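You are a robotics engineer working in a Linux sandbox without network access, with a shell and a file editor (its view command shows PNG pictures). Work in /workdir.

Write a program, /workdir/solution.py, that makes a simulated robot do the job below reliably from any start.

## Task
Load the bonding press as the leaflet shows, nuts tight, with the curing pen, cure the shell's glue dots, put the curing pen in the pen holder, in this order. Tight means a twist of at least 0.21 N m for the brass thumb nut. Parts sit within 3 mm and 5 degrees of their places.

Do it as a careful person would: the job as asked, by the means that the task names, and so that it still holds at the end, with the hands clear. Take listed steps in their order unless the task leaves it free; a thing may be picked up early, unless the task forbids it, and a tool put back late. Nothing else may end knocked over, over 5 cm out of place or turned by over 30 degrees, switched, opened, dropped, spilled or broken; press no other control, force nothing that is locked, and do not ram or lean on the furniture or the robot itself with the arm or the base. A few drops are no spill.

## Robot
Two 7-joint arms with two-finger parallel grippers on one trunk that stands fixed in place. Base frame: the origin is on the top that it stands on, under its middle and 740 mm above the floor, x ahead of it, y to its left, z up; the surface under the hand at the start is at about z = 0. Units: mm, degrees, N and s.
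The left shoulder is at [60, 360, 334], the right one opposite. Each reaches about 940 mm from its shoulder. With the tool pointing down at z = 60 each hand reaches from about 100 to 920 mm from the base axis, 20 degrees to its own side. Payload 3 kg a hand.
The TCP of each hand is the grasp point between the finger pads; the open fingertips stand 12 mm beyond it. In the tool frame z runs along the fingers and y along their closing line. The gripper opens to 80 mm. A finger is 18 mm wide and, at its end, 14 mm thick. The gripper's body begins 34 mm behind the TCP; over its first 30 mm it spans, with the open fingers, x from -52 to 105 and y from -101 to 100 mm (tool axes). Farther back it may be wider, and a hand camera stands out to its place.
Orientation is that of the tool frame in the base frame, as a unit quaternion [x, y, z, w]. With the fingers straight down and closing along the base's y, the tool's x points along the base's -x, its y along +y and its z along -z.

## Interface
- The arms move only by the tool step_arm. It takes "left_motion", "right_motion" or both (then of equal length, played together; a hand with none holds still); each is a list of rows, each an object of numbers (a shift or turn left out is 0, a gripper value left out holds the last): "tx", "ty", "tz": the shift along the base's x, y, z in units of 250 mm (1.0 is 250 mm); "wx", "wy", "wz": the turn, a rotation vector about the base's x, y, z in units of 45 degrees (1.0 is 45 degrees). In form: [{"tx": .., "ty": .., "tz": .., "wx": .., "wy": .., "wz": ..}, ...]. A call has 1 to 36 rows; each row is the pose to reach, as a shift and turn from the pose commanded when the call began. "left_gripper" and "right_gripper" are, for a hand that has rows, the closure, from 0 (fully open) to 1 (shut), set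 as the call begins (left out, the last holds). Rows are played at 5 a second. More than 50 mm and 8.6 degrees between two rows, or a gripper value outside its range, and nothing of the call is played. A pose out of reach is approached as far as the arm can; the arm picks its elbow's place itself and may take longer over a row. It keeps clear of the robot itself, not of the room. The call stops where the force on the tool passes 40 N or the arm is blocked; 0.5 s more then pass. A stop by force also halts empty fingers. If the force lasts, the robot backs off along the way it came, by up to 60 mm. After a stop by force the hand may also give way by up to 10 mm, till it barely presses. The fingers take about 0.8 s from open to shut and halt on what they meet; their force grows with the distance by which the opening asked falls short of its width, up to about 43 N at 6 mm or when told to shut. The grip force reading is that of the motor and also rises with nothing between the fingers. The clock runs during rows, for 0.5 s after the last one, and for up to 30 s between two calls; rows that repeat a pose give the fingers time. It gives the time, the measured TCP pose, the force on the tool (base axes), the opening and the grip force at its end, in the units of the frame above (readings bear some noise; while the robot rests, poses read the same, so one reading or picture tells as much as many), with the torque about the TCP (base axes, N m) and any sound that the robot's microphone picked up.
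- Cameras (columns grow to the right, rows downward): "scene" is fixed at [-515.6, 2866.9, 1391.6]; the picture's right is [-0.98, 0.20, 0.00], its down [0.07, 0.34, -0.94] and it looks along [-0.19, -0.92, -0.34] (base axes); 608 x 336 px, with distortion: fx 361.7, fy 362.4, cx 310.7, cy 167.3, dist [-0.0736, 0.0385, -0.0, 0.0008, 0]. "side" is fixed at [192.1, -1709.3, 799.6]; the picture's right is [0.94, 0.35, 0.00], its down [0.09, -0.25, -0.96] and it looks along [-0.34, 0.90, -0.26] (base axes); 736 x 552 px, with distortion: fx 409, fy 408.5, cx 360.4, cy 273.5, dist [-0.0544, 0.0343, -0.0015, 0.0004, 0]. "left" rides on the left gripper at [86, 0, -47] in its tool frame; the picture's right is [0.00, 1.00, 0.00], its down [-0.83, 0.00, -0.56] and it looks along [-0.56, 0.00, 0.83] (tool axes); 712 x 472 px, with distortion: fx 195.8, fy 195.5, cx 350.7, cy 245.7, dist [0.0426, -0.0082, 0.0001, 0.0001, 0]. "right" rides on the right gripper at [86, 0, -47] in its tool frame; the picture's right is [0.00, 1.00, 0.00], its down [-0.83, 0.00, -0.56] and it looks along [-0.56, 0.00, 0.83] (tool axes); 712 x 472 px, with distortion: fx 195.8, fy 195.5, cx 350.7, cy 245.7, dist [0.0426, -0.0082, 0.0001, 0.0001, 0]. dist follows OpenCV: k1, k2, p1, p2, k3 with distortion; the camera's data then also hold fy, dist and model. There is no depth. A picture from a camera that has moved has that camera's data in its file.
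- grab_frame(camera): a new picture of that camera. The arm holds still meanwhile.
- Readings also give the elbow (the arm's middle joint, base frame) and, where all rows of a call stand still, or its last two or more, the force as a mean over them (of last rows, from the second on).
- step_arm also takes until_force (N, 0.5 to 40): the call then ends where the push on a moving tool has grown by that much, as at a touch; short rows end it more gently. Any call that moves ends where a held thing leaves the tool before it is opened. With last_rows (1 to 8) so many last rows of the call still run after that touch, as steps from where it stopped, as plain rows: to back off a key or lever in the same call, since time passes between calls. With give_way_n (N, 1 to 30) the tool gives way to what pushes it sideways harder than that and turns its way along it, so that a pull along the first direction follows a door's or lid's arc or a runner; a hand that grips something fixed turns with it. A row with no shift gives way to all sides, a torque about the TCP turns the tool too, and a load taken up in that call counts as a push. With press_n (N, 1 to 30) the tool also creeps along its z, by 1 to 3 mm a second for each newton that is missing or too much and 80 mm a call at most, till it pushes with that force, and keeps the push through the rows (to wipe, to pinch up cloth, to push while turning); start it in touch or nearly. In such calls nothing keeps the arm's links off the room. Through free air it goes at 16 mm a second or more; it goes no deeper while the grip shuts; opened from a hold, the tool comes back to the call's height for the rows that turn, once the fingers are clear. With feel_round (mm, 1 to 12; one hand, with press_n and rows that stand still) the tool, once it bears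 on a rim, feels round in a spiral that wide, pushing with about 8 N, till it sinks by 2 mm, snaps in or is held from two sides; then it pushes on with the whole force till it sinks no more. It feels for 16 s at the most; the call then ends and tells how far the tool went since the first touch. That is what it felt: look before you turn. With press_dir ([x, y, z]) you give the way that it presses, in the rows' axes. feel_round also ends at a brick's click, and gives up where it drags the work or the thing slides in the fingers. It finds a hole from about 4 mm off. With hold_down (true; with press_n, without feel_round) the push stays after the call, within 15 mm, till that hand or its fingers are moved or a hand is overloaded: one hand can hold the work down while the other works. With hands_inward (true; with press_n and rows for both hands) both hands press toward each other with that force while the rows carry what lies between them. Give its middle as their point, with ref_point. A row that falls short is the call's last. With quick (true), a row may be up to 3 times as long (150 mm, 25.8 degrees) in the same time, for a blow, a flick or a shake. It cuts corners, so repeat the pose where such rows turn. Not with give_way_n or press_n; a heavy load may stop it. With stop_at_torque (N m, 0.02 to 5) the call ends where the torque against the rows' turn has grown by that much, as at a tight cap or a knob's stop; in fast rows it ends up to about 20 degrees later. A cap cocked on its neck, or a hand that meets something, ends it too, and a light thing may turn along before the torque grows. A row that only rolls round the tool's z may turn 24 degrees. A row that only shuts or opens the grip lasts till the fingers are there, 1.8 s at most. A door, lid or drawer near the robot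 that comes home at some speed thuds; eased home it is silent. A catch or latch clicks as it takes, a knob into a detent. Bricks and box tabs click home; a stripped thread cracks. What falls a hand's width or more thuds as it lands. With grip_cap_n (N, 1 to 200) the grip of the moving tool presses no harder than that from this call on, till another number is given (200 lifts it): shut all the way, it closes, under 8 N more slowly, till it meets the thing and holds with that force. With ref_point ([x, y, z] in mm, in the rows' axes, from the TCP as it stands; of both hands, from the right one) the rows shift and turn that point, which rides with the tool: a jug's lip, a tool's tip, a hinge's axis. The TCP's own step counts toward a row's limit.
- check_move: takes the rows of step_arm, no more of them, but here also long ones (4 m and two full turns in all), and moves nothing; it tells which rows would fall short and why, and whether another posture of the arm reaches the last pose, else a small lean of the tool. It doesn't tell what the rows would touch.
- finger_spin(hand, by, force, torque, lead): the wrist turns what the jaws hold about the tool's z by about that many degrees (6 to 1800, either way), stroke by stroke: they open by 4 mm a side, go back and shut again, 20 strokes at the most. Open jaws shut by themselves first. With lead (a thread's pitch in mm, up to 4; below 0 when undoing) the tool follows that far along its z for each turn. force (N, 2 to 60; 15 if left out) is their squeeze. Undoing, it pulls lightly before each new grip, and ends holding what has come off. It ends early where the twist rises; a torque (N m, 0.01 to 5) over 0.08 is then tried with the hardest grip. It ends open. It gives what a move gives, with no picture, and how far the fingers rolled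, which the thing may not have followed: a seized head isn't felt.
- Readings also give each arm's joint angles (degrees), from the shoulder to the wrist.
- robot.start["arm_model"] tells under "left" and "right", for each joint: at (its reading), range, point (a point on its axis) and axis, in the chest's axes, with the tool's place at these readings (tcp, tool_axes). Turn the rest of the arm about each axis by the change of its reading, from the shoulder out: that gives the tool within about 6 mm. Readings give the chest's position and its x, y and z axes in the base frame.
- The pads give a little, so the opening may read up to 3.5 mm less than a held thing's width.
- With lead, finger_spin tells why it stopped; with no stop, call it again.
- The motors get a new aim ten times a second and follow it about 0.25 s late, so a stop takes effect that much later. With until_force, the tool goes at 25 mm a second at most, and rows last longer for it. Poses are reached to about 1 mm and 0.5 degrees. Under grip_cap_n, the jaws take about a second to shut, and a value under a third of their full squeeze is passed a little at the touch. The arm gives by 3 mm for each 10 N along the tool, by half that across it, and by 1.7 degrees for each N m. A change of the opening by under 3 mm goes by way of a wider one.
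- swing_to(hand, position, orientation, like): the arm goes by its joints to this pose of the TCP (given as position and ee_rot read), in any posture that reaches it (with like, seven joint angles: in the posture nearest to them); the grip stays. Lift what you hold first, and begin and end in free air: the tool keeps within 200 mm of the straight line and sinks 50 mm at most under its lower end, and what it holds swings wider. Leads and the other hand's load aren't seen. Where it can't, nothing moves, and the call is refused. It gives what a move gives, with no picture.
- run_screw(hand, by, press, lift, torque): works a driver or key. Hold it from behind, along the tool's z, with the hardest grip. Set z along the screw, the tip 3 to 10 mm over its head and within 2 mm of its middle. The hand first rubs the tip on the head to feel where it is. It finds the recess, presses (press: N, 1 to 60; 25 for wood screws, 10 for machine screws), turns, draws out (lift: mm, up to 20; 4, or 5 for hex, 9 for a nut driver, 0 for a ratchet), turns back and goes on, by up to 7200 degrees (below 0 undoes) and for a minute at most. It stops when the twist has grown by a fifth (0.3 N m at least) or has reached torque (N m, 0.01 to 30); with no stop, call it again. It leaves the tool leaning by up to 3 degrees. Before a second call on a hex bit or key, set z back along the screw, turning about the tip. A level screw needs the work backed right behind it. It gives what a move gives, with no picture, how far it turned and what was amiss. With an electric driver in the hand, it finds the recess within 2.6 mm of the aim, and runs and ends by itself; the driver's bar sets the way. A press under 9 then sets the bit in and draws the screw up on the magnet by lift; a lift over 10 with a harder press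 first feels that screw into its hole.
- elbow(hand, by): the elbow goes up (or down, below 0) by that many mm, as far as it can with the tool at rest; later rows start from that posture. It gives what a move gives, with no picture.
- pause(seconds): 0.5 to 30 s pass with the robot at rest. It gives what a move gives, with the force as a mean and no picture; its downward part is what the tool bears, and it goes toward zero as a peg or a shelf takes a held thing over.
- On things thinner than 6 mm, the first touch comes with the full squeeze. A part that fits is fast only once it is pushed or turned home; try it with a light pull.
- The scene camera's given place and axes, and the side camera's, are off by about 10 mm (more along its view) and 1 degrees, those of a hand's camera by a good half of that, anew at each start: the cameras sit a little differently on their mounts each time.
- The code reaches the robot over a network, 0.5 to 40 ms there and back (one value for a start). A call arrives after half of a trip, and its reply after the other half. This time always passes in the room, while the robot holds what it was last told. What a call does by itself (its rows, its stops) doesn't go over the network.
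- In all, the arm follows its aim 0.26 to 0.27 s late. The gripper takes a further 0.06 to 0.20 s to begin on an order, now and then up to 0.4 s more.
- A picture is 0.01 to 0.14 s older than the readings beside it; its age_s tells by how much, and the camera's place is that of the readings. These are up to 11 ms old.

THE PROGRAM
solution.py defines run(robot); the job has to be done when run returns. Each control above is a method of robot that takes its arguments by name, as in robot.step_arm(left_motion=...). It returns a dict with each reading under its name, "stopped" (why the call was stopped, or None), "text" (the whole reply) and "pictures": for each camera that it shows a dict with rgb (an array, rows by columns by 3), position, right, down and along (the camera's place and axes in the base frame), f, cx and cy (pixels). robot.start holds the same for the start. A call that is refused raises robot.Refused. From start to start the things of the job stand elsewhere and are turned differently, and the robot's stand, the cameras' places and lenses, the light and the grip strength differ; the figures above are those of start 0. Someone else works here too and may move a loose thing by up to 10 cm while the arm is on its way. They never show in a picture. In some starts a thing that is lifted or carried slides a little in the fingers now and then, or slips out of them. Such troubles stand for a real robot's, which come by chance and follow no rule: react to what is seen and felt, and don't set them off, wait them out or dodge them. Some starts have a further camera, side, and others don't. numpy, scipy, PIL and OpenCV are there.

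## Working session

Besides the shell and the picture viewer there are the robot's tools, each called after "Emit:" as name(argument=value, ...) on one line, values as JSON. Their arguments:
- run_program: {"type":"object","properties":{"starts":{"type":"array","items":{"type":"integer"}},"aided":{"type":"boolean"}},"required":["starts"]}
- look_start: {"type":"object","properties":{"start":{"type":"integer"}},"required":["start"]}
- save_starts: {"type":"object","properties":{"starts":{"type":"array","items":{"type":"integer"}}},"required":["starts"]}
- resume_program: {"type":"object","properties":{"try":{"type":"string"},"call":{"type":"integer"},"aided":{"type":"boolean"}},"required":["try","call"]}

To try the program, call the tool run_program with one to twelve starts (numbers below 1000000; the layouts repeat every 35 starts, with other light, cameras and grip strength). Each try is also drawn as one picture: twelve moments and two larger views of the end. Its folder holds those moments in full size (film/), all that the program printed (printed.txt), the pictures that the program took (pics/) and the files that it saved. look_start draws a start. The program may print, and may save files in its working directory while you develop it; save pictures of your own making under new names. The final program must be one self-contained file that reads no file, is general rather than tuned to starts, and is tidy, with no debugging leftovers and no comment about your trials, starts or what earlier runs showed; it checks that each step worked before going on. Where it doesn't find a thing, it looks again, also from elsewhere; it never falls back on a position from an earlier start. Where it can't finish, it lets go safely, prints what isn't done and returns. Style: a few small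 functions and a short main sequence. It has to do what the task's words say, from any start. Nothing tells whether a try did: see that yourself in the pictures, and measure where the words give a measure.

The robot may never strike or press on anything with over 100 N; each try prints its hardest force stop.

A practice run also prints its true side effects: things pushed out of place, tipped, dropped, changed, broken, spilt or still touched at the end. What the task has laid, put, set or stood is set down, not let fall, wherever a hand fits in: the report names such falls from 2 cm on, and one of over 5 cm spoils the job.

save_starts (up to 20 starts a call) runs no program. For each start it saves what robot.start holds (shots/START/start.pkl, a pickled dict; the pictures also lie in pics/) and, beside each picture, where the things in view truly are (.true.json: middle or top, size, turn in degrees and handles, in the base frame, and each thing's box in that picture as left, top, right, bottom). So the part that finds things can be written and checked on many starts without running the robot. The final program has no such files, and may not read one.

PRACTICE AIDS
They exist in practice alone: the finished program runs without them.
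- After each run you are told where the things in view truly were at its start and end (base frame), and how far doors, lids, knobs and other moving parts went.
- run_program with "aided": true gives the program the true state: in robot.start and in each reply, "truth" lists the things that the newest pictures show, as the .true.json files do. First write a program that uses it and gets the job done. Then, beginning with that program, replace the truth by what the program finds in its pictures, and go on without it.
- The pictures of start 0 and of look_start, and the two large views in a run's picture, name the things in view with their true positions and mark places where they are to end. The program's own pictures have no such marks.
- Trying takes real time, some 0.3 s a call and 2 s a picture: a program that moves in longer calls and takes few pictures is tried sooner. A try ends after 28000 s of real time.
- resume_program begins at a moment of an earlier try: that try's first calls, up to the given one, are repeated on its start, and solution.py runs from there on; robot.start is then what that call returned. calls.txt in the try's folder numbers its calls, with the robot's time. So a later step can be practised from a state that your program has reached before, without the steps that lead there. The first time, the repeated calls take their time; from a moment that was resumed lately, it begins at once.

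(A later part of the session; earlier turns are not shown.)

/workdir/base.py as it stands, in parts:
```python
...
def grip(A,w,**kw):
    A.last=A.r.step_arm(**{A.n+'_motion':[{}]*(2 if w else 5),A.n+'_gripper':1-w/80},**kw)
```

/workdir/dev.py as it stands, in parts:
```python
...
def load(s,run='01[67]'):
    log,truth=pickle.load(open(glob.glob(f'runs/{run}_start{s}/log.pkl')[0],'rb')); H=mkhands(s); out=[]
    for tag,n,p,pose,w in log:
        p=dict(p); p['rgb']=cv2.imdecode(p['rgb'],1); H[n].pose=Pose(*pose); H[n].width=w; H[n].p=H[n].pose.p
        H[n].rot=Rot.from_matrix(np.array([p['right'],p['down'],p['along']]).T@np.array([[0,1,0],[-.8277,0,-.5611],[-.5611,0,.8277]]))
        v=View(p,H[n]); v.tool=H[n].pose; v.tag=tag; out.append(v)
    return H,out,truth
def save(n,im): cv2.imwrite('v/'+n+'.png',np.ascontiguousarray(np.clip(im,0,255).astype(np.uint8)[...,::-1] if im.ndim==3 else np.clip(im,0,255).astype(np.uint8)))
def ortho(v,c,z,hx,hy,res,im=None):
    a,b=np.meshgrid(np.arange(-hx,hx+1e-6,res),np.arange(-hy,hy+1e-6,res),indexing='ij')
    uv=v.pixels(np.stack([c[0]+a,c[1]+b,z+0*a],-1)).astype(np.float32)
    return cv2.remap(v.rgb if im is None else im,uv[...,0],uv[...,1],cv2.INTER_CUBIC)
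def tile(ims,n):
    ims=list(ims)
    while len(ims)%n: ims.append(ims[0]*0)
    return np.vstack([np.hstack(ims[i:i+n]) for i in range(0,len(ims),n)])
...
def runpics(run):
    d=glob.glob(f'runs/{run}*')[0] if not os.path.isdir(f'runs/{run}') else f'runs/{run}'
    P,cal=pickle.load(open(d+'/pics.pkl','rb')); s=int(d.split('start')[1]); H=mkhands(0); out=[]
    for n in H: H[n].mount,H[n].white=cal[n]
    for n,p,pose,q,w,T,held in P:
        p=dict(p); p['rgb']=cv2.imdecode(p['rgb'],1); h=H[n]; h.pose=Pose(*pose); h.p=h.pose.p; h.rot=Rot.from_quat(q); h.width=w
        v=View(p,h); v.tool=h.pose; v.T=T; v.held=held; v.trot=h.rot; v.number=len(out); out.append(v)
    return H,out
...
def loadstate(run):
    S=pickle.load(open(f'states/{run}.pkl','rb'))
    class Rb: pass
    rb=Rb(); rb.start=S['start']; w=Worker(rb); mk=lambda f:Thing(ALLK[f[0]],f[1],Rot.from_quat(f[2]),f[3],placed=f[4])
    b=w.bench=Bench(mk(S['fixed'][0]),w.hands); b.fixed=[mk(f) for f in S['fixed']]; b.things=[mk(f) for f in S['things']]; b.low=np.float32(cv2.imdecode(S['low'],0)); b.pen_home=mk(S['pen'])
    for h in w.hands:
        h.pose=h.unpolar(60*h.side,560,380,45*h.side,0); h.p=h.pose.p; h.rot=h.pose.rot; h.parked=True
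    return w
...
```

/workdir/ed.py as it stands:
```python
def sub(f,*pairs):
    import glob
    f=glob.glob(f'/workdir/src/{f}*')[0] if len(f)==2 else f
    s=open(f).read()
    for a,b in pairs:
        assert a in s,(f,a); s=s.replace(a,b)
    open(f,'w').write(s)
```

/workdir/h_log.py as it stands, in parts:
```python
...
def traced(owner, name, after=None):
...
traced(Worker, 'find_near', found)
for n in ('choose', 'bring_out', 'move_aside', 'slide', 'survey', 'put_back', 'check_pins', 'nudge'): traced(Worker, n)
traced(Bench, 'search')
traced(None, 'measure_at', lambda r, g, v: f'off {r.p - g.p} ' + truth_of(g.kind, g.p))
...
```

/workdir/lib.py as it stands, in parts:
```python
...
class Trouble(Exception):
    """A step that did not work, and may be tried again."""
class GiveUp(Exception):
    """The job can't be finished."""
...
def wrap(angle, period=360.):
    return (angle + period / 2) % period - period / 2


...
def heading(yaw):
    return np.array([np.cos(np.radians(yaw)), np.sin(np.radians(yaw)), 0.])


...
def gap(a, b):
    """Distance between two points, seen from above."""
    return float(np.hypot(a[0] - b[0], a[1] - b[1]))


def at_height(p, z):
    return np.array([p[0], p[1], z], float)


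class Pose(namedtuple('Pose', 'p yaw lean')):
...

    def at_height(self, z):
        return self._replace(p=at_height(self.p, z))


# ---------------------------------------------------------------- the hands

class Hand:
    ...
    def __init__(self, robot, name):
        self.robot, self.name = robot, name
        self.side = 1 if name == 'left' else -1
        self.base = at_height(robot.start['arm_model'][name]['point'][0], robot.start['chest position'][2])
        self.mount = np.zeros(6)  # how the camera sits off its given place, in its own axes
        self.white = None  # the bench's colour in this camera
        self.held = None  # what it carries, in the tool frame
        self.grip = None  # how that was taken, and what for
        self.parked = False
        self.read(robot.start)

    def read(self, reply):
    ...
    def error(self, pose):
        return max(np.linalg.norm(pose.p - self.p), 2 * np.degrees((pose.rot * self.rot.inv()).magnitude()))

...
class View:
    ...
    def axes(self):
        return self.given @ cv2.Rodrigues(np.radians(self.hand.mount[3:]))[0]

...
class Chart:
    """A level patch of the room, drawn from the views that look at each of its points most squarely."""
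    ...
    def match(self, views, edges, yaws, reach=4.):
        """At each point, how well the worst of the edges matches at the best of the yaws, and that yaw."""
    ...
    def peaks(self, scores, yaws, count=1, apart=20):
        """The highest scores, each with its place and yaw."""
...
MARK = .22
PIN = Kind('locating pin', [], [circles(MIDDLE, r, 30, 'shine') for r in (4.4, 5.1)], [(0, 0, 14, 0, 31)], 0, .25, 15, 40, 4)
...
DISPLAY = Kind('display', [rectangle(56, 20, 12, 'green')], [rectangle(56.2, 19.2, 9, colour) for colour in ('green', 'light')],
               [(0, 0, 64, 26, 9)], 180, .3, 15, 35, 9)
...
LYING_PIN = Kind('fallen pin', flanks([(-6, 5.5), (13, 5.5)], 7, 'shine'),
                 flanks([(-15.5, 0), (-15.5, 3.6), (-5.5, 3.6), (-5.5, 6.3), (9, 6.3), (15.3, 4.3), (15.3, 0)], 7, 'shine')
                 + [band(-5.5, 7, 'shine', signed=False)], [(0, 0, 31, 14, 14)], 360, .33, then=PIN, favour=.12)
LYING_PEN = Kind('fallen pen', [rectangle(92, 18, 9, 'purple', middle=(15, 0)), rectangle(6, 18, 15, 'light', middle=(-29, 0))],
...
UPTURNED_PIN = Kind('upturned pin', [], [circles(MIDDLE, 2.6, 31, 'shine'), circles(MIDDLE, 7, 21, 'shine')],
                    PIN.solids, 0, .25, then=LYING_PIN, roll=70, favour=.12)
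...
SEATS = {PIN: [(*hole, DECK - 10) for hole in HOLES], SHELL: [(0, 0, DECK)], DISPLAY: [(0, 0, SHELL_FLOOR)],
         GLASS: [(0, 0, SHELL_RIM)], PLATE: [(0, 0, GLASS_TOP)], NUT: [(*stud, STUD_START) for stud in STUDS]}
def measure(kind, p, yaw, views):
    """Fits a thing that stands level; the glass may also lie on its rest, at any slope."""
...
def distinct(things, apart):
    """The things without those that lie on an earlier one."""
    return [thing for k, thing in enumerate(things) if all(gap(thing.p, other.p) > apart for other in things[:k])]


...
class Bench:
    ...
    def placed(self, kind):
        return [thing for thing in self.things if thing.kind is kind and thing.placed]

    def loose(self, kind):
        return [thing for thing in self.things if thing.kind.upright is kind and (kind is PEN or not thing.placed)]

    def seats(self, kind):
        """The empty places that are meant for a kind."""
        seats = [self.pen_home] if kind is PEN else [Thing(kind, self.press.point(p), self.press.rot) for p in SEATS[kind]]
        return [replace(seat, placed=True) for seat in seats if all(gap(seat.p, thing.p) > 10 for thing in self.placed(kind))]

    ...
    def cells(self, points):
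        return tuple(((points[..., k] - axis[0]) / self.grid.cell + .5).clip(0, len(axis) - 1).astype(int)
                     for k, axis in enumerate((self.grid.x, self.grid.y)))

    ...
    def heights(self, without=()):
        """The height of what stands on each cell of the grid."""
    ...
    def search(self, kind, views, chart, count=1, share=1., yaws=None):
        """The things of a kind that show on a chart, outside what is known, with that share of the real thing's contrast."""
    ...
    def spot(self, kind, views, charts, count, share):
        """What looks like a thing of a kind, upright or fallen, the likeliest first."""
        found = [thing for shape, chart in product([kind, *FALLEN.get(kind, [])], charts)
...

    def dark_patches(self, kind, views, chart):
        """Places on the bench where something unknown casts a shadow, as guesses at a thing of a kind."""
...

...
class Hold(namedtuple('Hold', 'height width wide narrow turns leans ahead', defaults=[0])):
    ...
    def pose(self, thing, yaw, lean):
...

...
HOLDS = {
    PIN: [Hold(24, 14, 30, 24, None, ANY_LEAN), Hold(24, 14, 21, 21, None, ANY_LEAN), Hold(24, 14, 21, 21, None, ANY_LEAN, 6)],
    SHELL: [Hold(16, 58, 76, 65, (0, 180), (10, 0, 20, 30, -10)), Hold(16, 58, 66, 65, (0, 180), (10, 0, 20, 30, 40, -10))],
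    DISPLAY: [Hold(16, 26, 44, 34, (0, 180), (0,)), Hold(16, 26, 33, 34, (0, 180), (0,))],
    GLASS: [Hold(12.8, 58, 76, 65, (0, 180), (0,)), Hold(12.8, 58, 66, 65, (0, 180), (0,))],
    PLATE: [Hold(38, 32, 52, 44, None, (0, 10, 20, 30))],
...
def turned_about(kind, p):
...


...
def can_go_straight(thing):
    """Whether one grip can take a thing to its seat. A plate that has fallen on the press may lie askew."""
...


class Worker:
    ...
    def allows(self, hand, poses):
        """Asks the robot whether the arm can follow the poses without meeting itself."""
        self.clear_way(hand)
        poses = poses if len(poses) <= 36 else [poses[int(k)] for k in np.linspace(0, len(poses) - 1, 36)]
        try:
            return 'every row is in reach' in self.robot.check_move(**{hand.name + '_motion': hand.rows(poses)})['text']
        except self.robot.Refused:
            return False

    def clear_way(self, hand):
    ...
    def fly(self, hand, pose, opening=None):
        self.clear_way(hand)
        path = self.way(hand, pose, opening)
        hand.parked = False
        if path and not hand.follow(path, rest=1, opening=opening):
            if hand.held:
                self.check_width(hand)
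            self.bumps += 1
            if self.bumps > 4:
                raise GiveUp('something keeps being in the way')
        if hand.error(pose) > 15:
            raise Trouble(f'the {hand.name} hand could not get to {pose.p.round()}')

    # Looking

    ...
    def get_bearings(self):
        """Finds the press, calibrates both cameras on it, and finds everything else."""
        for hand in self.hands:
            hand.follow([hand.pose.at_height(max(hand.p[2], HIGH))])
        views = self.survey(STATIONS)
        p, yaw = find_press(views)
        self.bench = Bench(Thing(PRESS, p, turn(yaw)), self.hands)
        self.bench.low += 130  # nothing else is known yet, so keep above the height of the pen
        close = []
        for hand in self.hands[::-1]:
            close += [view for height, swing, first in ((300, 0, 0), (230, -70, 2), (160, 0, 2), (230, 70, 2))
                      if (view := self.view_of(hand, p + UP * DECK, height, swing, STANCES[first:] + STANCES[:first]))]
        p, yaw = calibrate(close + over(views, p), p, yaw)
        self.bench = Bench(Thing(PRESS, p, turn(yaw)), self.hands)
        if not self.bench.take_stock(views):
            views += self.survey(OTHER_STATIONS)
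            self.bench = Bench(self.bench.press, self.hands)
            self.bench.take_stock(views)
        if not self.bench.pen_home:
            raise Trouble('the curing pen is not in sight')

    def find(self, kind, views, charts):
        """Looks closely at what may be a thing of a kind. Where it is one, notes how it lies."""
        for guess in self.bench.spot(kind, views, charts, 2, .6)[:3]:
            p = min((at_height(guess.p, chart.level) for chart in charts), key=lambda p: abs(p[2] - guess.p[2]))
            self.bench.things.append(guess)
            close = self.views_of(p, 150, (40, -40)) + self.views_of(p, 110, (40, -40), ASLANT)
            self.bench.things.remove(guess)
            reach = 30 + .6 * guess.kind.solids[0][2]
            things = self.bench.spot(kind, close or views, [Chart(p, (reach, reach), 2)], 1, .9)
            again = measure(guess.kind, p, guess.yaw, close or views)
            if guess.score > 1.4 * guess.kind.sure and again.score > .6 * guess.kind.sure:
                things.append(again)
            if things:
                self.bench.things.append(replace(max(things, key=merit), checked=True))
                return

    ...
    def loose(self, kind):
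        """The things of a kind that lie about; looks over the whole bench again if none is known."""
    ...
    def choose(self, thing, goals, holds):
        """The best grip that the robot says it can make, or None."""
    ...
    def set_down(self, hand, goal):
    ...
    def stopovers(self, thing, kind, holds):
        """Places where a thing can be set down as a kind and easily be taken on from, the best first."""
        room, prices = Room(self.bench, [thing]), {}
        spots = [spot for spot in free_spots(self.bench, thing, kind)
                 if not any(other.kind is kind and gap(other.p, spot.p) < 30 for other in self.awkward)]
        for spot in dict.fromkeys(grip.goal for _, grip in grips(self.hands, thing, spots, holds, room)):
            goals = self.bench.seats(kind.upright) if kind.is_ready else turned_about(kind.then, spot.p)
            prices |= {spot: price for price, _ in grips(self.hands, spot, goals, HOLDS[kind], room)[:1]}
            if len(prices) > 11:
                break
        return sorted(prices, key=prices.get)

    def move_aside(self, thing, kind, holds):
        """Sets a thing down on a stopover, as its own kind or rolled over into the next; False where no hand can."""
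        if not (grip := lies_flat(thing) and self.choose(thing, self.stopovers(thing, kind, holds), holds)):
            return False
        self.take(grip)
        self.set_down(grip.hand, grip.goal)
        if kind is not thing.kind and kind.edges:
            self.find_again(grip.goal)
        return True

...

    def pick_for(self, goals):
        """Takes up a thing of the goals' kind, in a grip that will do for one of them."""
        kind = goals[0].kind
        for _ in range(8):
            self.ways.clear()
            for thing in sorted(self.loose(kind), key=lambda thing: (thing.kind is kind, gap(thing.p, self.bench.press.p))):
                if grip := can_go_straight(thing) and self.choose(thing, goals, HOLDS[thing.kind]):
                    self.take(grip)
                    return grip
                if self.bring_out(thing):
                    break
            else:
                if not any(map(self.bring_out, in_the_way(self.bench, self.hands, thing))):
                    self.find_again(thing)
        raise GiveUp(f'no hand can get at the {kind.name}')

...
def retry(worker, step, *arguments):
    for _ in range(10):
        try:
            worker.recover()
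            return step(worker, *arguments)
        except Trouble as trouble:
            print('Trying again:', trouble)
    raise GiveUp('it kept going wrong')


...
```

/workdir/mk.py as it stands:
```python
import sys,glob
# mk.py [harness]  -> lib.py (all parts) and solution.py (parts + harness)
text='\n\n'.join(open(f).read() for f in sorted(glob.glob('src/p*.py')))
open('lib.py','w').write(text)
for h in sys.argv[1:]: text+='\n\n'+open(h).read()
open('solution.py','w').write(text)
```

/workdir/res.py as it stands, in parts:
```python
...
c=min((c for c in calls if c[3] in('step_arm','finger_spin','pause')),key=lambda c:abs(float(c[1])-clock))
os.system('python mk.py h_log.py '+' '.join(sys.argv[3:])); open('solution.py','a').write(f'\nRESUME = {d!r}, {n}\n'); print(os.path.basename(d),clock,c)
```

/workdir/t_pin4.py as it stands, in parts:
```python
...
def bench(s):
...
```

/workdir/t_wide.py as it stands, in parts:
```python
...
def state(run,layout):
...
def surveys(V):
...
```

```bash
cd /workdir && cat > t_close.py <<'E'
from dev import *
import re
def sets(run):
    out=[]
    for l in open(f'runs/{run}/log.txt'):
        m=re.search(r'search fallen pin \[([#\d ]+)\] 1 0.90',l)
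        if m: out.append([int(x[1:]) for x in m.group(1).split()])
    return out
for run,lay in ('052_start105',0),('052_start102',32):
    H,V=runpics(run); b=loadstate(lay).bench; b.things=[t for t in b.things if t.kind.upright is not PIN]
    for s in sets(run):
        vs=[V[k] for k in s]
        ts=[t for v in vs for t in v.T if t['name']=='locating pin' and t['centre'][2]<20]
        c=np.mean([v.eye+(v.axes[:,2])*0 for v in vs],0)
        if not ts: print(s,'none'); continue
        t=min(ts,key=lambda t:gap(t['centre'],c)); p=at_height(t['centre'],0)
        if gap(p,c)>150: print(s,'far'); continue
        r=b.spot(PIN,vs,[Chart(p+[4,-3,0],(48,48),2)],1,.9)
        print(run[-3:],s[0],p[:2],'tilt',t['tilt'],[(x.kind.name,f'd{gap(x.p,p):.1f} e{wrap(x.yaw-t["yaw"]-90):.0f} s{x.score:.2f}') for x in r])
E
python -u t_close.py
```

```text
105 35 [316. 432.] tilt 0 [('locating pin', 'd0.5 e-99 s0.68')]
105 43 [316. 431.] tilt 0 [('locating pin', 'd0.4 e-100 s0.69')]
105 51 [394. 122.] tilt 90 [('upturned pin', 'd7.4 e108 s0.40')]
105 59 [400. 130.] tilt 90 [('fallen pin', 'd1.2 e-2 s0.40')]
105 67 [394. 138.] tilt 90 [('fallen pin', 'd0.6 e-1 s0.40')]
[76, 77, 78] far
105 79 [460. 191.] tilt 90 [('fallen pin', 'd0.6 e-4 s0.31')]
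105 87 [460. 190.] tilt 90 [('fallen pin', 'd0.5 e-0 s0.31')]
105 95 [460. 190.] tilt 90 [('fallen pin', 'd1.2 e-2 s0.36')]
[106, 107, 108, 109] none
105 115 [460. 190.] tilt 90 [('fallen pin', 'd0.5 e-4 s0.31')]
105 123 [461. 189.] tilt 90 [('fallen pin', 'd0.4 e-3 s0.33')]
102 56 [ 211. -161.] tilt 0 [('locating pin', 'd2.1 e156 s0.60')]
[79, 80, 81, 82] far
[83, 84, 85, 86] far
[101, 102, 103, 104] far
[105, 106, 107, 108] far
102 109 [217.  38.] tilt 90 [('fallen pin', 'd1.4 e2 s0.45')]
102 118 [370. 131.] tilt 90 [('fallen pin', 'd0.4 e1 s0.45')]
102 128 [360.   0.] tilt 90 [('fallen pin', 'd0.5 e1 s0.42')]
102 137 [576. 178.] tilt 90 [('fallen pin', 'd0.5 e179 s0.47')]
102 146 [431. 170.] tilt 90 [('fallen pin', 'd0.4 e-179 s0.44')]
102 158 [260. 238.] tilt 90 [('fallen pin', 'd0.5 e-2 s0.50')]
102 167 [311. 191.] tilt 90 [('fallen pin', 'd0.5 e-1 s0.45')]
102 176 [517. 171.] tilt 90 [('fallen pin', 'd0.4 e-3 s0.43')]
102 185 [390. -90.] tilt 90 [('fallen pin', 'd0.5 e-1 s0.38')]
102 193 [403. -75.] tilt 90 [('fallen pin', 'd0.6 e-176 s0.35')]
102 201 [390. -82.] tilt 90 [('fallen pin', 'd0.4 e179 s0.36')]
102 209 [400. -69.] tilt 90 [('fallen pin', 'd0.8 e-3 s0.32')]
102 217 [385. -75.] tilt 90 [('fallen pin', 'd0.4 e-2 s0.36')]
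102 225 [382. -81.] tilt 90 [('fallen pin', 'd0.2 e-2 s0.36')]
102 233 [383. -81.] tilt 90 [('fallen pin', 'd0.9 e-1 s0.43')]
102 241 [383. -82.] tilt 90 [('fallen pin', 'd0.7 e-1 s0.41')]
102 249 [381. -60.] tilt 90 [('fallen pin', 'd0.9 e178 s0.39')]
```

```bash
cd /workdir && python -u - <<'E'
from dev import *
ims=[]
for run,ss in ('052_start105',(51,79,115)),('052_start102',(137,146,193,201,249)):
    H,V=runpics(run)
    for s in ss:
        vs=V[s:s+4]; c=np.mean([v.eye for v in vs],0)
        t=min([t for v in vs for t in v.T if t['name']=='locating pin' and t['centre'][2]<20],key=lambda t:gap(t['centre'],c)); p=np.array(t['centre'],float)
        for v in vs:
            im=np.ascontiguousarray(ortho(v,p,7,26,26,.4)); u=(heading(t['yaw']+90)*20/.4+65).astype(int); cv2.circle(im,(int(u[1]),int(u[0])),2,(255,0,0),-1); ims.append(im)
save('a',cv2.resize(tile(ims,8),None,fx=1.3,fy=1.3))
E
```

```text
(no output)
```

View /workdir/v/a.png

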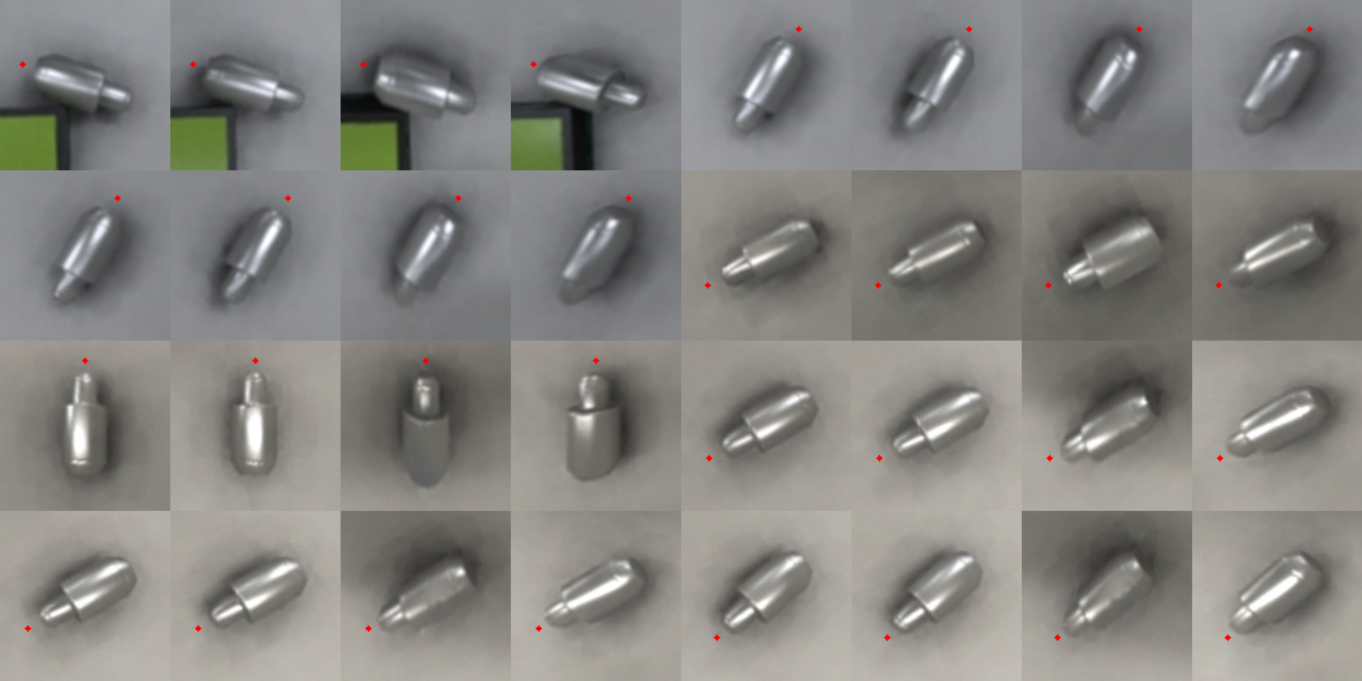

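```bash
cd /workdir && python -u - <<'E'
from dev import *
H,V=runpics('052_start105'); b=loadstate(0).bench; b.things=[t for t in b.things if t.kind.upright is not PIN]
vs=V[51:55]; p=np.array([394,122,0.])
print([(t.kind.name,t.p,round(t.yaw)) for t in b.things if t.kind is DISPLAY],[t['centre'] for t in vs[0].T if 'display' in t['name']])
ch=Chart(p+[4,-3,0],(48,48),2)
for k in PIN,LYING_PIN,UPTURNED_PIN:
    print(k.name,[(t.p,round(t.yaw),round(float(t.score),2),round(t.mark,2)) for t in b.search(k,vs,ch,3,.1)])
r=measure(LYING_PIN,p,-108,vs); print(r.p,r.yaw,r.score)
h=b.heights(); print(h[b.cells(np.array([[394,122],[396,122],[398,122],[400,122.]]))])
sc,yw=ch.match(vs,LYING_PIN.marks,np.arange(0,360,6)); print(ch.peaks(sc,yw,4))
E
```

```text
[('display', array([413.42,  85.59,   0.  ]), 92)] [[414.0, 86.0, 5.0]]
locating pin [(array([395.75, 117.12,   0.  ]), 0, 0.36, 0.52)]
fallen pin [(array([395.  , 121.21,   0.  ]), -109, 0.39, 1.8), (array([395.88,  95.  ,   0.  ]), -153, 0.19, 0.51), (array([434.  ,  73.12,   0.  ]), 88, 0.18, 0.24)]
upturned pin [(array([396.5, 115. ,   0. ]), 0, 0.4, 0.52)]
[395.   121.12   0.  ] -109.14591559026165 0.3869584
[0. 0. 0. 0.]
[(1.7996070384979248, array([394., 117.,   0.]), 60.0), (0.8481798768043518, array([414.,  97.,   0.]), 90.0), (0.5682076215744019, array([406., 133.,   0.]), 216.0), (0.5072726607322693, array([394.,  95.,   0.]), 210.0)]
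```

```bash
cd /workdir && grep -H "KNOWN upturned_pin\|KNOWN.*_pin.*, 180, (" runs/*/log.txt | cut -c1-200 | head; grep -Hc "KNOWN fallen_pin" runs/*/log.txt | grep -v ":0" | tr '\n' ' '
```

```text
runs/046_start83/log.txt:1 runs/046_start85/log.txt:4 runs/046_start89/log.txt:2 runs/052_start102/log.txt:16 runs/052_start105/log.txt:9 
```

```bash
cd /workdir && ./lg 052_start105 . 260 | grep -v -- '-> \[\] ' | sed -n '/^  631 load pin/,$p' | grep -v -- '-> \[<' | head -60
```

```text
  631 load pin
  631  choose <pin [460.5 190.6   0. ] y145.7 s0.31 m1.74> [<pin [238.6  13.5  54. ]>] [ ]
  641   -> [l w30 (452.2,196.3,15.5 y-34 l-20)->(234.3,6.1,79.5 y-120 l70)] 
  650    ->  <pin [460.5 190.6   0. ] y145.7 s0.31 m1.74>TRUE[460.0, 191.0, 7.0] y59.0 t90 z[-3.0, 17.0]
  661   ->  width 12.6 force 41.1
  665  STOP l (249.2,11.5,144.9 y-116 l65) F [-0.6, -0.1, 0.1]  left hand out of reach, approached as far as the arm can: row 20 (row 20: the arm would meet the robot's body; short by 15.0 mm and 6.0 degrees) [130.6, 39.3, -53.3, 124.8, -11.3, 81.6, -39.6]
  665  !! load the left hand could not get to [234.   6. 120.]
  665 put_back left
  670    ->  #83 w12.6 held [-4.1  0.  18.3] centre [459.9 191.2  36.6] TRUE[460.0, 191.0, 7.0] y59.0 t90 z[-3.0, 17.0]
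  673   STOP l (451.4,196.7,15.7 y-34 l-20) F [0.2, -0.4, 1.1] 5 :  
  673   -> True (451.4,196.7,15.7 y-34 l-20) F[0.2, -0.4, 1.1]
  677 find_near pin [460.5 190.6   0. ]
  710  ->  KNOWN fallen_pin<pin [459.9 189.6   0. ] y144.3 s0.31 m1.94> TRUE ((460.0, 190.0, 7.0), 55.0, 90, (-3.0, 17.0))
  710 load pin
  710  choose <pin [459.9 189.6   0. ] y144.3 s0.31 m1.94> [<pin [238.6  13.5  54. ]>] [ ]
  721   -> [l w30 (451.8,195.4,15.5 y-36 l-20)->(234.3,6.1,79.5 y-120 l70)] 
  730    ->  <pin [459.9 189.6   0. ] y144.3 s0.31 m1.94>TRUE[460.0, 190.0, 7.0] y55.0 t90 z[-3.0, 17.0]
  742   ->  width 12.6 force 41.4
  746  STOP l (240.6,8.2,145.1 y-118 l68) F [-0.4, -0.4, 0.6]  left hand out of reach, approached as far as the arm can: row 20 (row 20: the arm would meet the robot's body; short by 8.0 mm and 3.0 degrees) [129.6, 38.6, -50.3, 124.1, -14.2, 83.3, -37.6]
  746  !! load the left hand could not get to [234.   6. 120.]
  746 put_back left
  752    ->  #91 w12.5 held [-4.3  0.  18.1] centre [460.7 190.1  36.2] TRUE[460.0, 190.0, 7.0] y55.0 t90 z[-3.0, 17.0]
  758   STOP l (451.9,195.1,15.3 y-36 l-20) F [0.1, 0.4, 0.9] 6 :  
  758   -> True (451.9,195.1,15.3 y-36 l-20) F[0.1, 0.4, 0.9]
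  762 find_near pin [459.9 189.6   0. ]
  796  ->  KNOWN fallen_pin<pin [459.8 188.9   0. ] y141.7 s0.36 m1.86> TRUE ((460.0, 190.0, 7.0), 54.0, 90, (-3.0, 17.0))
  796 load pin
  796  choose <pin [459.8 188.9   0. ] y141.7 s0.36 m1.86> [<pin [238.6  13.5  54. ]>] [ ]
  808   -> [l w30 (451.9,195.1,15.5 y-38 l-20)->(234.3,6.1,79.5 y-120 l70)] 
  817    ->  <pin [459.8 188.9   0. ] y141.7 s0.36 m1.86>TRUE[460.0, 190.0, 7.0] y54.0 t90 z[-3.0, 17.0]
  831   ->  width 12.6 force 41.3
  836  STOP l (241.9,8.6,145.3 y-118 l67) F [0.1, -0.1, -0.3]  left hand out of reach, approached as far as the arm can: row 20 (row 20: the arm would meet the robot's body; short by 8.0 mm and 3.0 degrees) [130.2, 39.1, -51.2, 124.2, -13.5, 83.1, -38.5]
  836  !! load the left hand could not get to [234.   6. 119.]
  836 STOP l (242.1,8.3,156.2 y-118 l67) F [-0.8, -0.3, 0.1] 3 : the held thing left the tool 
  836 find_near pin [241.9   8.6 145.3]
  848   -> <pin [240.3   8.1  54. ] s0.38 m0.00> off [ 1.7 -5.4  0. ] TRUE[251.0, 45.0, 71.0] y3.0 t90 z[61.0, 81.0]
  879  ->  KNOWN fallen_pin<pin [250.9  45.1  64. ] y93.4 s0.66 m3.09> TRUE ((251.0, 45.0, 71.0), 3.0, 90, (61.0, 81.0))
  879 load pin
  879  choose <pin [250.9  45.1  64. ] y93.4 s0.66 m3.09> [<pin [238.6  13.5  54. ]>] [ ]
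  894  bring_out <pin [250.9  45.1  64. ] y93.4 s0.66 m3.09>
  894   move_aside <pin [250.9  45.1  64. ] y93.4 s0.66 m3.09> fallen pin [     ]
  894    choose <pin [250.9  45.1  64. ] y93.4 s0.66 m3.09> [<pin [390.  209.5   0. ] y0.0>] [     ]
  894     -> [r w22 (250.9,45.1,80.2 y93 l10)->(460.0,189.5,16.2 y150 l10)] 
  912      ->  <pin [250.8  45.7  64. ] y94.0 s0.66 m3.09>TRUE[251.0, 45.0, 71.0] y3.0 t90 z[61.0, 81.0]
  923     ->  width 12.6 force 40.4
  926      ->  #110 w12.6 held [-3.  -0.  15.6] centre [460.6 189.1  36.8] TRUE[312.0, 86.0, 70.0] y-165.0 t0 z[54.0, 85.0]
  933     STOP r (460.3,190.2,16.1 y150 l10) F [-0.3, -0.4, -0.3] 5 :  
  933     -> True (460.3,190.2,16.1 y150 l10) F[-0.3, -0.4, -0.3]
  936    -> True 
  936   -> True 
  936  choose <pin [460.  189.5   0. ] y150.0> [<pin [238.6  13.5  54. ]>] [ ]
  950   -> [l w30 (451.3,194.5,15.5 y-30 l-20)->(234.3,6.1,79.5 y-120 l70)] 
  956    find_near pin [460.  189.5   0. ]
  990     ->  KNOWN fallen_pin<pin [460.4 189.6   0. ] y146.0 s0.30 m2.08> TRUE ((460.0, 190.0, 7.0), 60.0, 90, (-3.0, 17.0))
  990    !! recheck the fallen pin is not where it was
  990   !! take the fallen pin is not where it was
  990  !! load the fallen pin is not where it was
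  990 load pin
  990  choose <pin [460.4 189.6   0. ] y146.0 s0.30 m2.08> [<pin [238.6  13.5  54. ]>] [ ]
 1001   -> [l w30 (452.1,195.2,15.5 y-34 l-20)->(234.3,6.1,79.5 y-120 l70)] 
```

```bash
cd /workdir && python - <<'E'
from ed import sub
sub('p3',("360, .33, then=PIN, favour=.12)","360, .3, then=PIN, favour=.16)"))
sub('p1',
("""    def at_height(self, z):
        return self._replace(p=at_height(self.p, z))
""","""    def at_height(self, z):
        return self._replace(p=at_height(self.p, z))

    def is_near(self, other):
        return np.linalg.norm(self.p - other.p) < 15 and abs(wrap(self.yaw - other.yaw)) < 15 and abs(self.lean - other.lean) < 8
"""),
("""        self.parked = False
""","""        self.parked = False
        self.unreached = []  # the poses that it has fallen short of
"""))
sub('p5',
("""        self.clear_way(hand)
        poses = poses if len""","""        if any(pose.is_near(other) for pose, other in product(poses, hand.unreached)):
            return False
        self.clear_way(hand)
        poses = poses if len"""),
("""                raise GiveUp('something keeps being in the way')
        if hand.error(pose) > 15:
""","""                raise GiveUp('something keeps being in the way')
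        elif path and hand.error(pose) > 15:
            hand.unreached.append(pose)
        if hand.error(pose) > 15:
"""),
("""        if not self.bench.pen_home:
            raise Trouble('the curing pen is not in sight')
""","""        if not self.bench.pen_home:
            raise Trouble('the curing pen is not in sight')
        for kind in SEATS:
            for _ in SEATS[kind][len(self.bench.loose(kind)):]:
                self.find(kind, views, [self.bench.top])
"""),
("""        for guess in self.bench.spot(kind, views, charts, 2, .6)[:3]:
""","""        guesses = self.bench.spot(kind, views, charts, 2, .6)[:3] + self.bench.dark_patches(kind, views, charts[0])
        for guess in distinct(guesses, 20):
"""),
("""            goals = self.bench.seats(kind.upright) if kind.is_ready else turned_about(kind.then, spot.p)
""","""            goals = self.bench.seats(kind.upright) if kind.is_ready else turned_about(kind.then, spot.p)
            goals += self.bench.placed(PIN) * (kind is LYING_PIN)
"""),
("""        self.set_down(grip.hand, grip.goal)
        if kind is not thing.kind""","""        self.set_down(grip.hand, grip.goal)
        grip.goal.checked = bool(kind.then)
        if kind is not thing.kind"""),
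("""    def pick_for(self, goals):
""","""    def swap_for(self, thing, hole):
        \"\"\"For a fallen pin that can't be brought to a hole: a grip that moves another pin there, out of one that it can reach.\"\"\"
        if thing.kind is not LYING_PIN or thing in self.awkward or len(self.awkward) > 30:
            return None
        self.awkward.append(thing)
        seated = self.bench.placed(PIN)
        self.bench.things.append(hole)
        later = self.choose(thing, seated, HOLDS[LYING_PIN])
        self.bench.things.remove(hole)
        if later:
            later.goal.checked = True
        return later and self.choose(later.goal, [hole], HOLDS[PIN])

    def pick_for(self, goals):
"""),
("""                if grip := can_go_straight(thing) and self.choose(thing, goals, HOLDS[thing.kind]):
""","""                if grip := can_go_straight(thing) and self.choose(thing, goals, HOLDS[thing.kind]) or self.swap_for(thing, goals[0]):
"""))
sub('p6',("    for _ in range(10):\n        try:","    for _ in range(25):\n        try:"))
sub('h_log.py',("('choose', 'bring_out',","('choose', 'swap_for', 'bring_out',"),("traced(Bench, 'search')","traced(Bench, 'search'); traced(Bench, 'dark_patches')"))
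E
python mk.py h_log.py; python -u - <<'E'
from t_wide import *
H,V,w,b=state('052_start102',32)
b.things=[t for t in b.things if t.kind is not LYING_PIN]
for s in surveys(V):
    t0=time.time(); print([t.p[:2].round().tolist() for t in b.dark_patches(PIN,[V[k] for k in s],b.top)],round(time.time()-t0,1))
E
```

```text
[[215.0, 44.0], [207.0, -180.0]] 1.1
[[215.0, 44.0], [207.0, -190.0]] 1.0
[[215.0, 46.0], [207.0, -182.0]] 1.1
[[213.0, 44.0], [207.0, -188.0]] 1.6
[[215.0, 44.0], [209.0, -194.0]] 1.4
```

```bash
cd /workdir && python -u - <<'E'
from dev import *
import re
S=pickle.load(open('lp.pkl','rb')); out=[]
for i,(n,t,g) in enumerate(S):
    c=np.array(t['centre'],float); z=c[2]-7; z=0 if z<20 else z
    ch=Chart((c[0]+3,c[1]-2,z),(30,30),2)
    scores,yaws=ch.match(g,LYING_PIN.marks,np.arange(0,360,6))
    th=sorted([replace(measure(LYING_PIN,p,yaw,g),mark=s) for s,p,yaw in ch.peaks(scores,yaws,3) if s>MARK],key=lambda t:-t.mark*max(t.score,0))
    out.append(f'{th[0].score:.2f}/{th[0].mark:.2f}')
print('true',*out)
# false candidates: charts all over what close views see
for run,lay in ('052_start105',0),('052_start102',32):
    H,V=runpics(run); b=loadstate(lay).bench; b.things=[t for t in b.things if t.kind.upright is not PIN]
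    sets=[[int(x[1:]) for x in m.group(1).split()] for l in open(f'runs/{run}/log.txt') if (m:=re.search(r'search fallen pin \[([#\d ]+)\] 1 0.90',l))]
    for s in sets[:11]:
        vs=[V[k] for k in s]; c=at_height(np.mean([v.eye for v in vs],0),0); pins=[t['centre'] for v in vs for t in v.T if t['name']=='locating pin']
        res=[]
        for d in product((-60,60),repeat=2):
            res+=[t for t in b.search(LYING_PIN,vs,Chart(c+[*d,0],(60,60),2),3,.8) if all(gap(t.p,p)>22 for p in pins)]
        print(s[0],[f'{t.p[:2].round()} {t.score:.2f}/{t.mark:.2f}' for t in res])
E
```

```text
true 0.48/2.04 0.44/1.98 0.56/1.84 0.34/1.53 0.38/2.24 0.34/1.10 0.37/1.79 0.63/3.38 0.50/1.97 0.64/3.12 0.36/1.13 0.43/1.32 0.43/1.34 0.54/1.28 0.50/1.29 0.45/1.02 0.45/1.39 0.42/1.12 0.47/1.59 0.44/1.90 0.51/1.55 0.45/1.06 0.43/1.51 0.38/1.11 0.35/1.32 0.36/1.10 0.32/1.08 0.36/1.34 0.35/1.19 0.43/1.30 0.41/1.31 0.39/1.85 0.40/1.47 0.39/1.92 0.31/1.74 0.31/2.03 0.36/1.90 0.66/3.23 0.31/1.92 0.33/1.94
35 ['[301. 329.] 0.25/0.32', '[423. 314.] 0.36/0.81']
43 ['[301. 332.] 0.26/0.30', '[422. 313.] 0.34/0.61']
51 ['[342. 126.] 0.29/0.38']
59 ['[366.  18.] 0.30/0.82', '[343. 127.] 0.27/0.31']
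67 ['[342. 128.] 0.30/0.25']
76 []
79 ['[341. 144.] 0.25/0.50', '[536. 316.] 0.31/1.78', '[541. 302.] 0.33/0.60', '[456. 270.] 0.24/0.33']
87 ['[535. 316.] 0.40/1.08']
95 ['[343. 127.] 0.26/0.30', '[539. 315.] 0.26/1.21', '[456. 269.] 0.25/0.49']
106 ['[372. -58.] 0.38/0.31', '[366.  35.] 0.27/0.25', '[342. 139.] 0.37/0.25']
115 ['[398. 108.] 0.55/0.39', '[541. 308.] 0.28/1.63']
56 []
79 []
83 ['[ 436. -223.] 0.37/0.55', '[ 427. -325.] 0.37/0.28']
101 []
105 ['[ 421. -321.] 0.35/0.87', '[ 430. -223.] 0.26/0.49', '[ 340. -229.] 0.28/0.24']
109 ['[150. 153.] 0.28/0.63', '[281. 117.] 0.31/0.34']
118 ['[476.  75.] 0.35/1.43', '[451.  90.] 0.29/0.45']
128 ['[294. 112.] 0.29/0.27', '[425.  51.] 0.25/0.29']
137 ['[487.  78.] 0.31/0.48']
146 ['[481.  48.] 0.27/0.94']
158 []
```

```bash
cd /workdir && grep -n "MARK" src/* *.py | grep -v "^lib\|^solution" | cut -c1-140; python - <<'E'
from ed import sub
sub('p3',("MARK = .22\n",""),
("""    favour: float = 0 ""","""    faint: float = .22  # the least score of its marks
    favour: float = 0 """),
("if score > MARK]","if score > kind.faint]"),
("360, .3, then=PIN, favour=.16)","360, .3, then=PIN, faint=.85, favour=.16)"))
E
python mk.py h_log.py; sed -i 's/s>MARK/s>.22/' t_lp2.py; python -u t_close.py
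```

```text
src/p3_things.py:94:MARK = .22
src/p3_things.py:275:        things = [replace(measure(kind, p, yaw, views), mark=score) for score, p, yaw in peaks if score > MARK]
cam.py:34:            cv2.drawMarker(o,(int(round((b+hy)/res)),int(round((a+hx)/res))),(255,0,0) if a==0 or b==0 else (0,255,255),cv2.MARKER
cam.py:42:            cv2.drawMarker(o,(int(round((b+hu)/res)),int(round((z1-z)/res))),(255,0,0) if (z-z0)%20==0 or b==0 else (0,255,255),cv
t_lp2.py:9:        th=[replace(meas(kind,p,yaw,g),mark=s) for s,p,yaw in ch.peaks(scores,yaws,3) if s>MARK]
t_ly.py:3:lib.MARK=.05
105 35 [316. 432.] tilt 0 [('locating pin', 'd0.5 e-99 s0.68')]
105 43 [316. 431.] tilt 0 [('locating pin', 'd0.4 e-100 s0.69')]
105 51 [394. 122.] tilt 90 [('fallen pin', 'd1.3 e-1 s0.39')]
105 59 [400. 130.] tilt 90 [('fallen pin', 'd1.2 e-2 s0.40')]
105 67 [394. 138.] tilt 90 [('fallen pin', 'd0.6 e-1 s0.40')]
[76, 77, 78] far
105 79 [460. 191.] tilt 90 [('fallen pin', 'd0.6 e-4 s0.31')]
105 87 [460. 190.] tilt 90 [('fallen pin', 'd0.5 e-0 s0.31')]
105 95 [460. 190.] tilt 90 [('fallen pin', 'd1.2 e-2 s0.36')]
[106, 107, 108, 109] none
105 115 [460. 190.] tilt 90 [('fallen pin', 'd0.5 e-4 s0.31')]
105 123 [461. 189.] tilt 90 [('fallen pin', 'd0.4 e-3 s0.33')]
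102 56 [ 211. -161.] tilt 0 [('locating pin', 'd2.1 e156 s0.60')]
[79, 80, 81, 82] far
[83, 84, 85, 86] far
[101, 102, 103, 104] far
[105, 106, 107, 108] far
102 109 [217.  38.] tilt 90 [('fallen pin', 'd1.4 e2 s0.45')]
102 118 [370. 131.] tilt 90 [('fallen pin', 'd0.4 e1 s0.45')]
102 128 [360.   0.] tilt 90 [('fallen pin', 'd0.5 e1 s0.42')]
102 137 [576. 178.] tilt 90 [('fallen pin', 'd0.5 e179 s0.47')]
102 146 [431. 170.] tilt 90 [('fallen pin', 'd0.4 e-179 s0.44')]
102 158 [260. 238.] tilt 90 [('fallen pin', 'd0.5 e-2 s0.50')]
102 167 [311. 191.] tilt 90 [('fallen pin', 'd0.5 e-1 s0.45')]
102 176 [517. 171.] tilt 90 [('fallen pin', 'd0.4 e-3 s0.43')]
102 185 [390. -90.] tilt 90 [('fallen pin', 'd0.5 e-1 s0.38')]
102 193 [403. -75.] tilt 90 [('fallen pin', 'd0.6 e-176 s0.35')]
102 201 [390. -82.] tilt 90 [('fallen pin', 'd0.4 e179 s0.36')]
102 209 [400. -69.] tilt 90 [('fallen pin', 'd0.8 e-3 s0.32')]
102 217 [385. -75.] tilt 90 [('fallen pin', 'd0.4 e-2 s0.36')]
102 225 [382. -81.] tilt 90 [('fallen pin', 'd0.2 e-2 s0.36')]
102 233 [383. -81.] tilt 90 [('fallen pin', 'd0.9 e-1 s0.43')]
102 241 [383. -82.] tilt 90 [('fallen pin', 'd0.7 e-1 s0.41')]
102 249 [381. -60.] tilt 90 [('fallen pin', 'd0.9 e178 s0.39')]
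```

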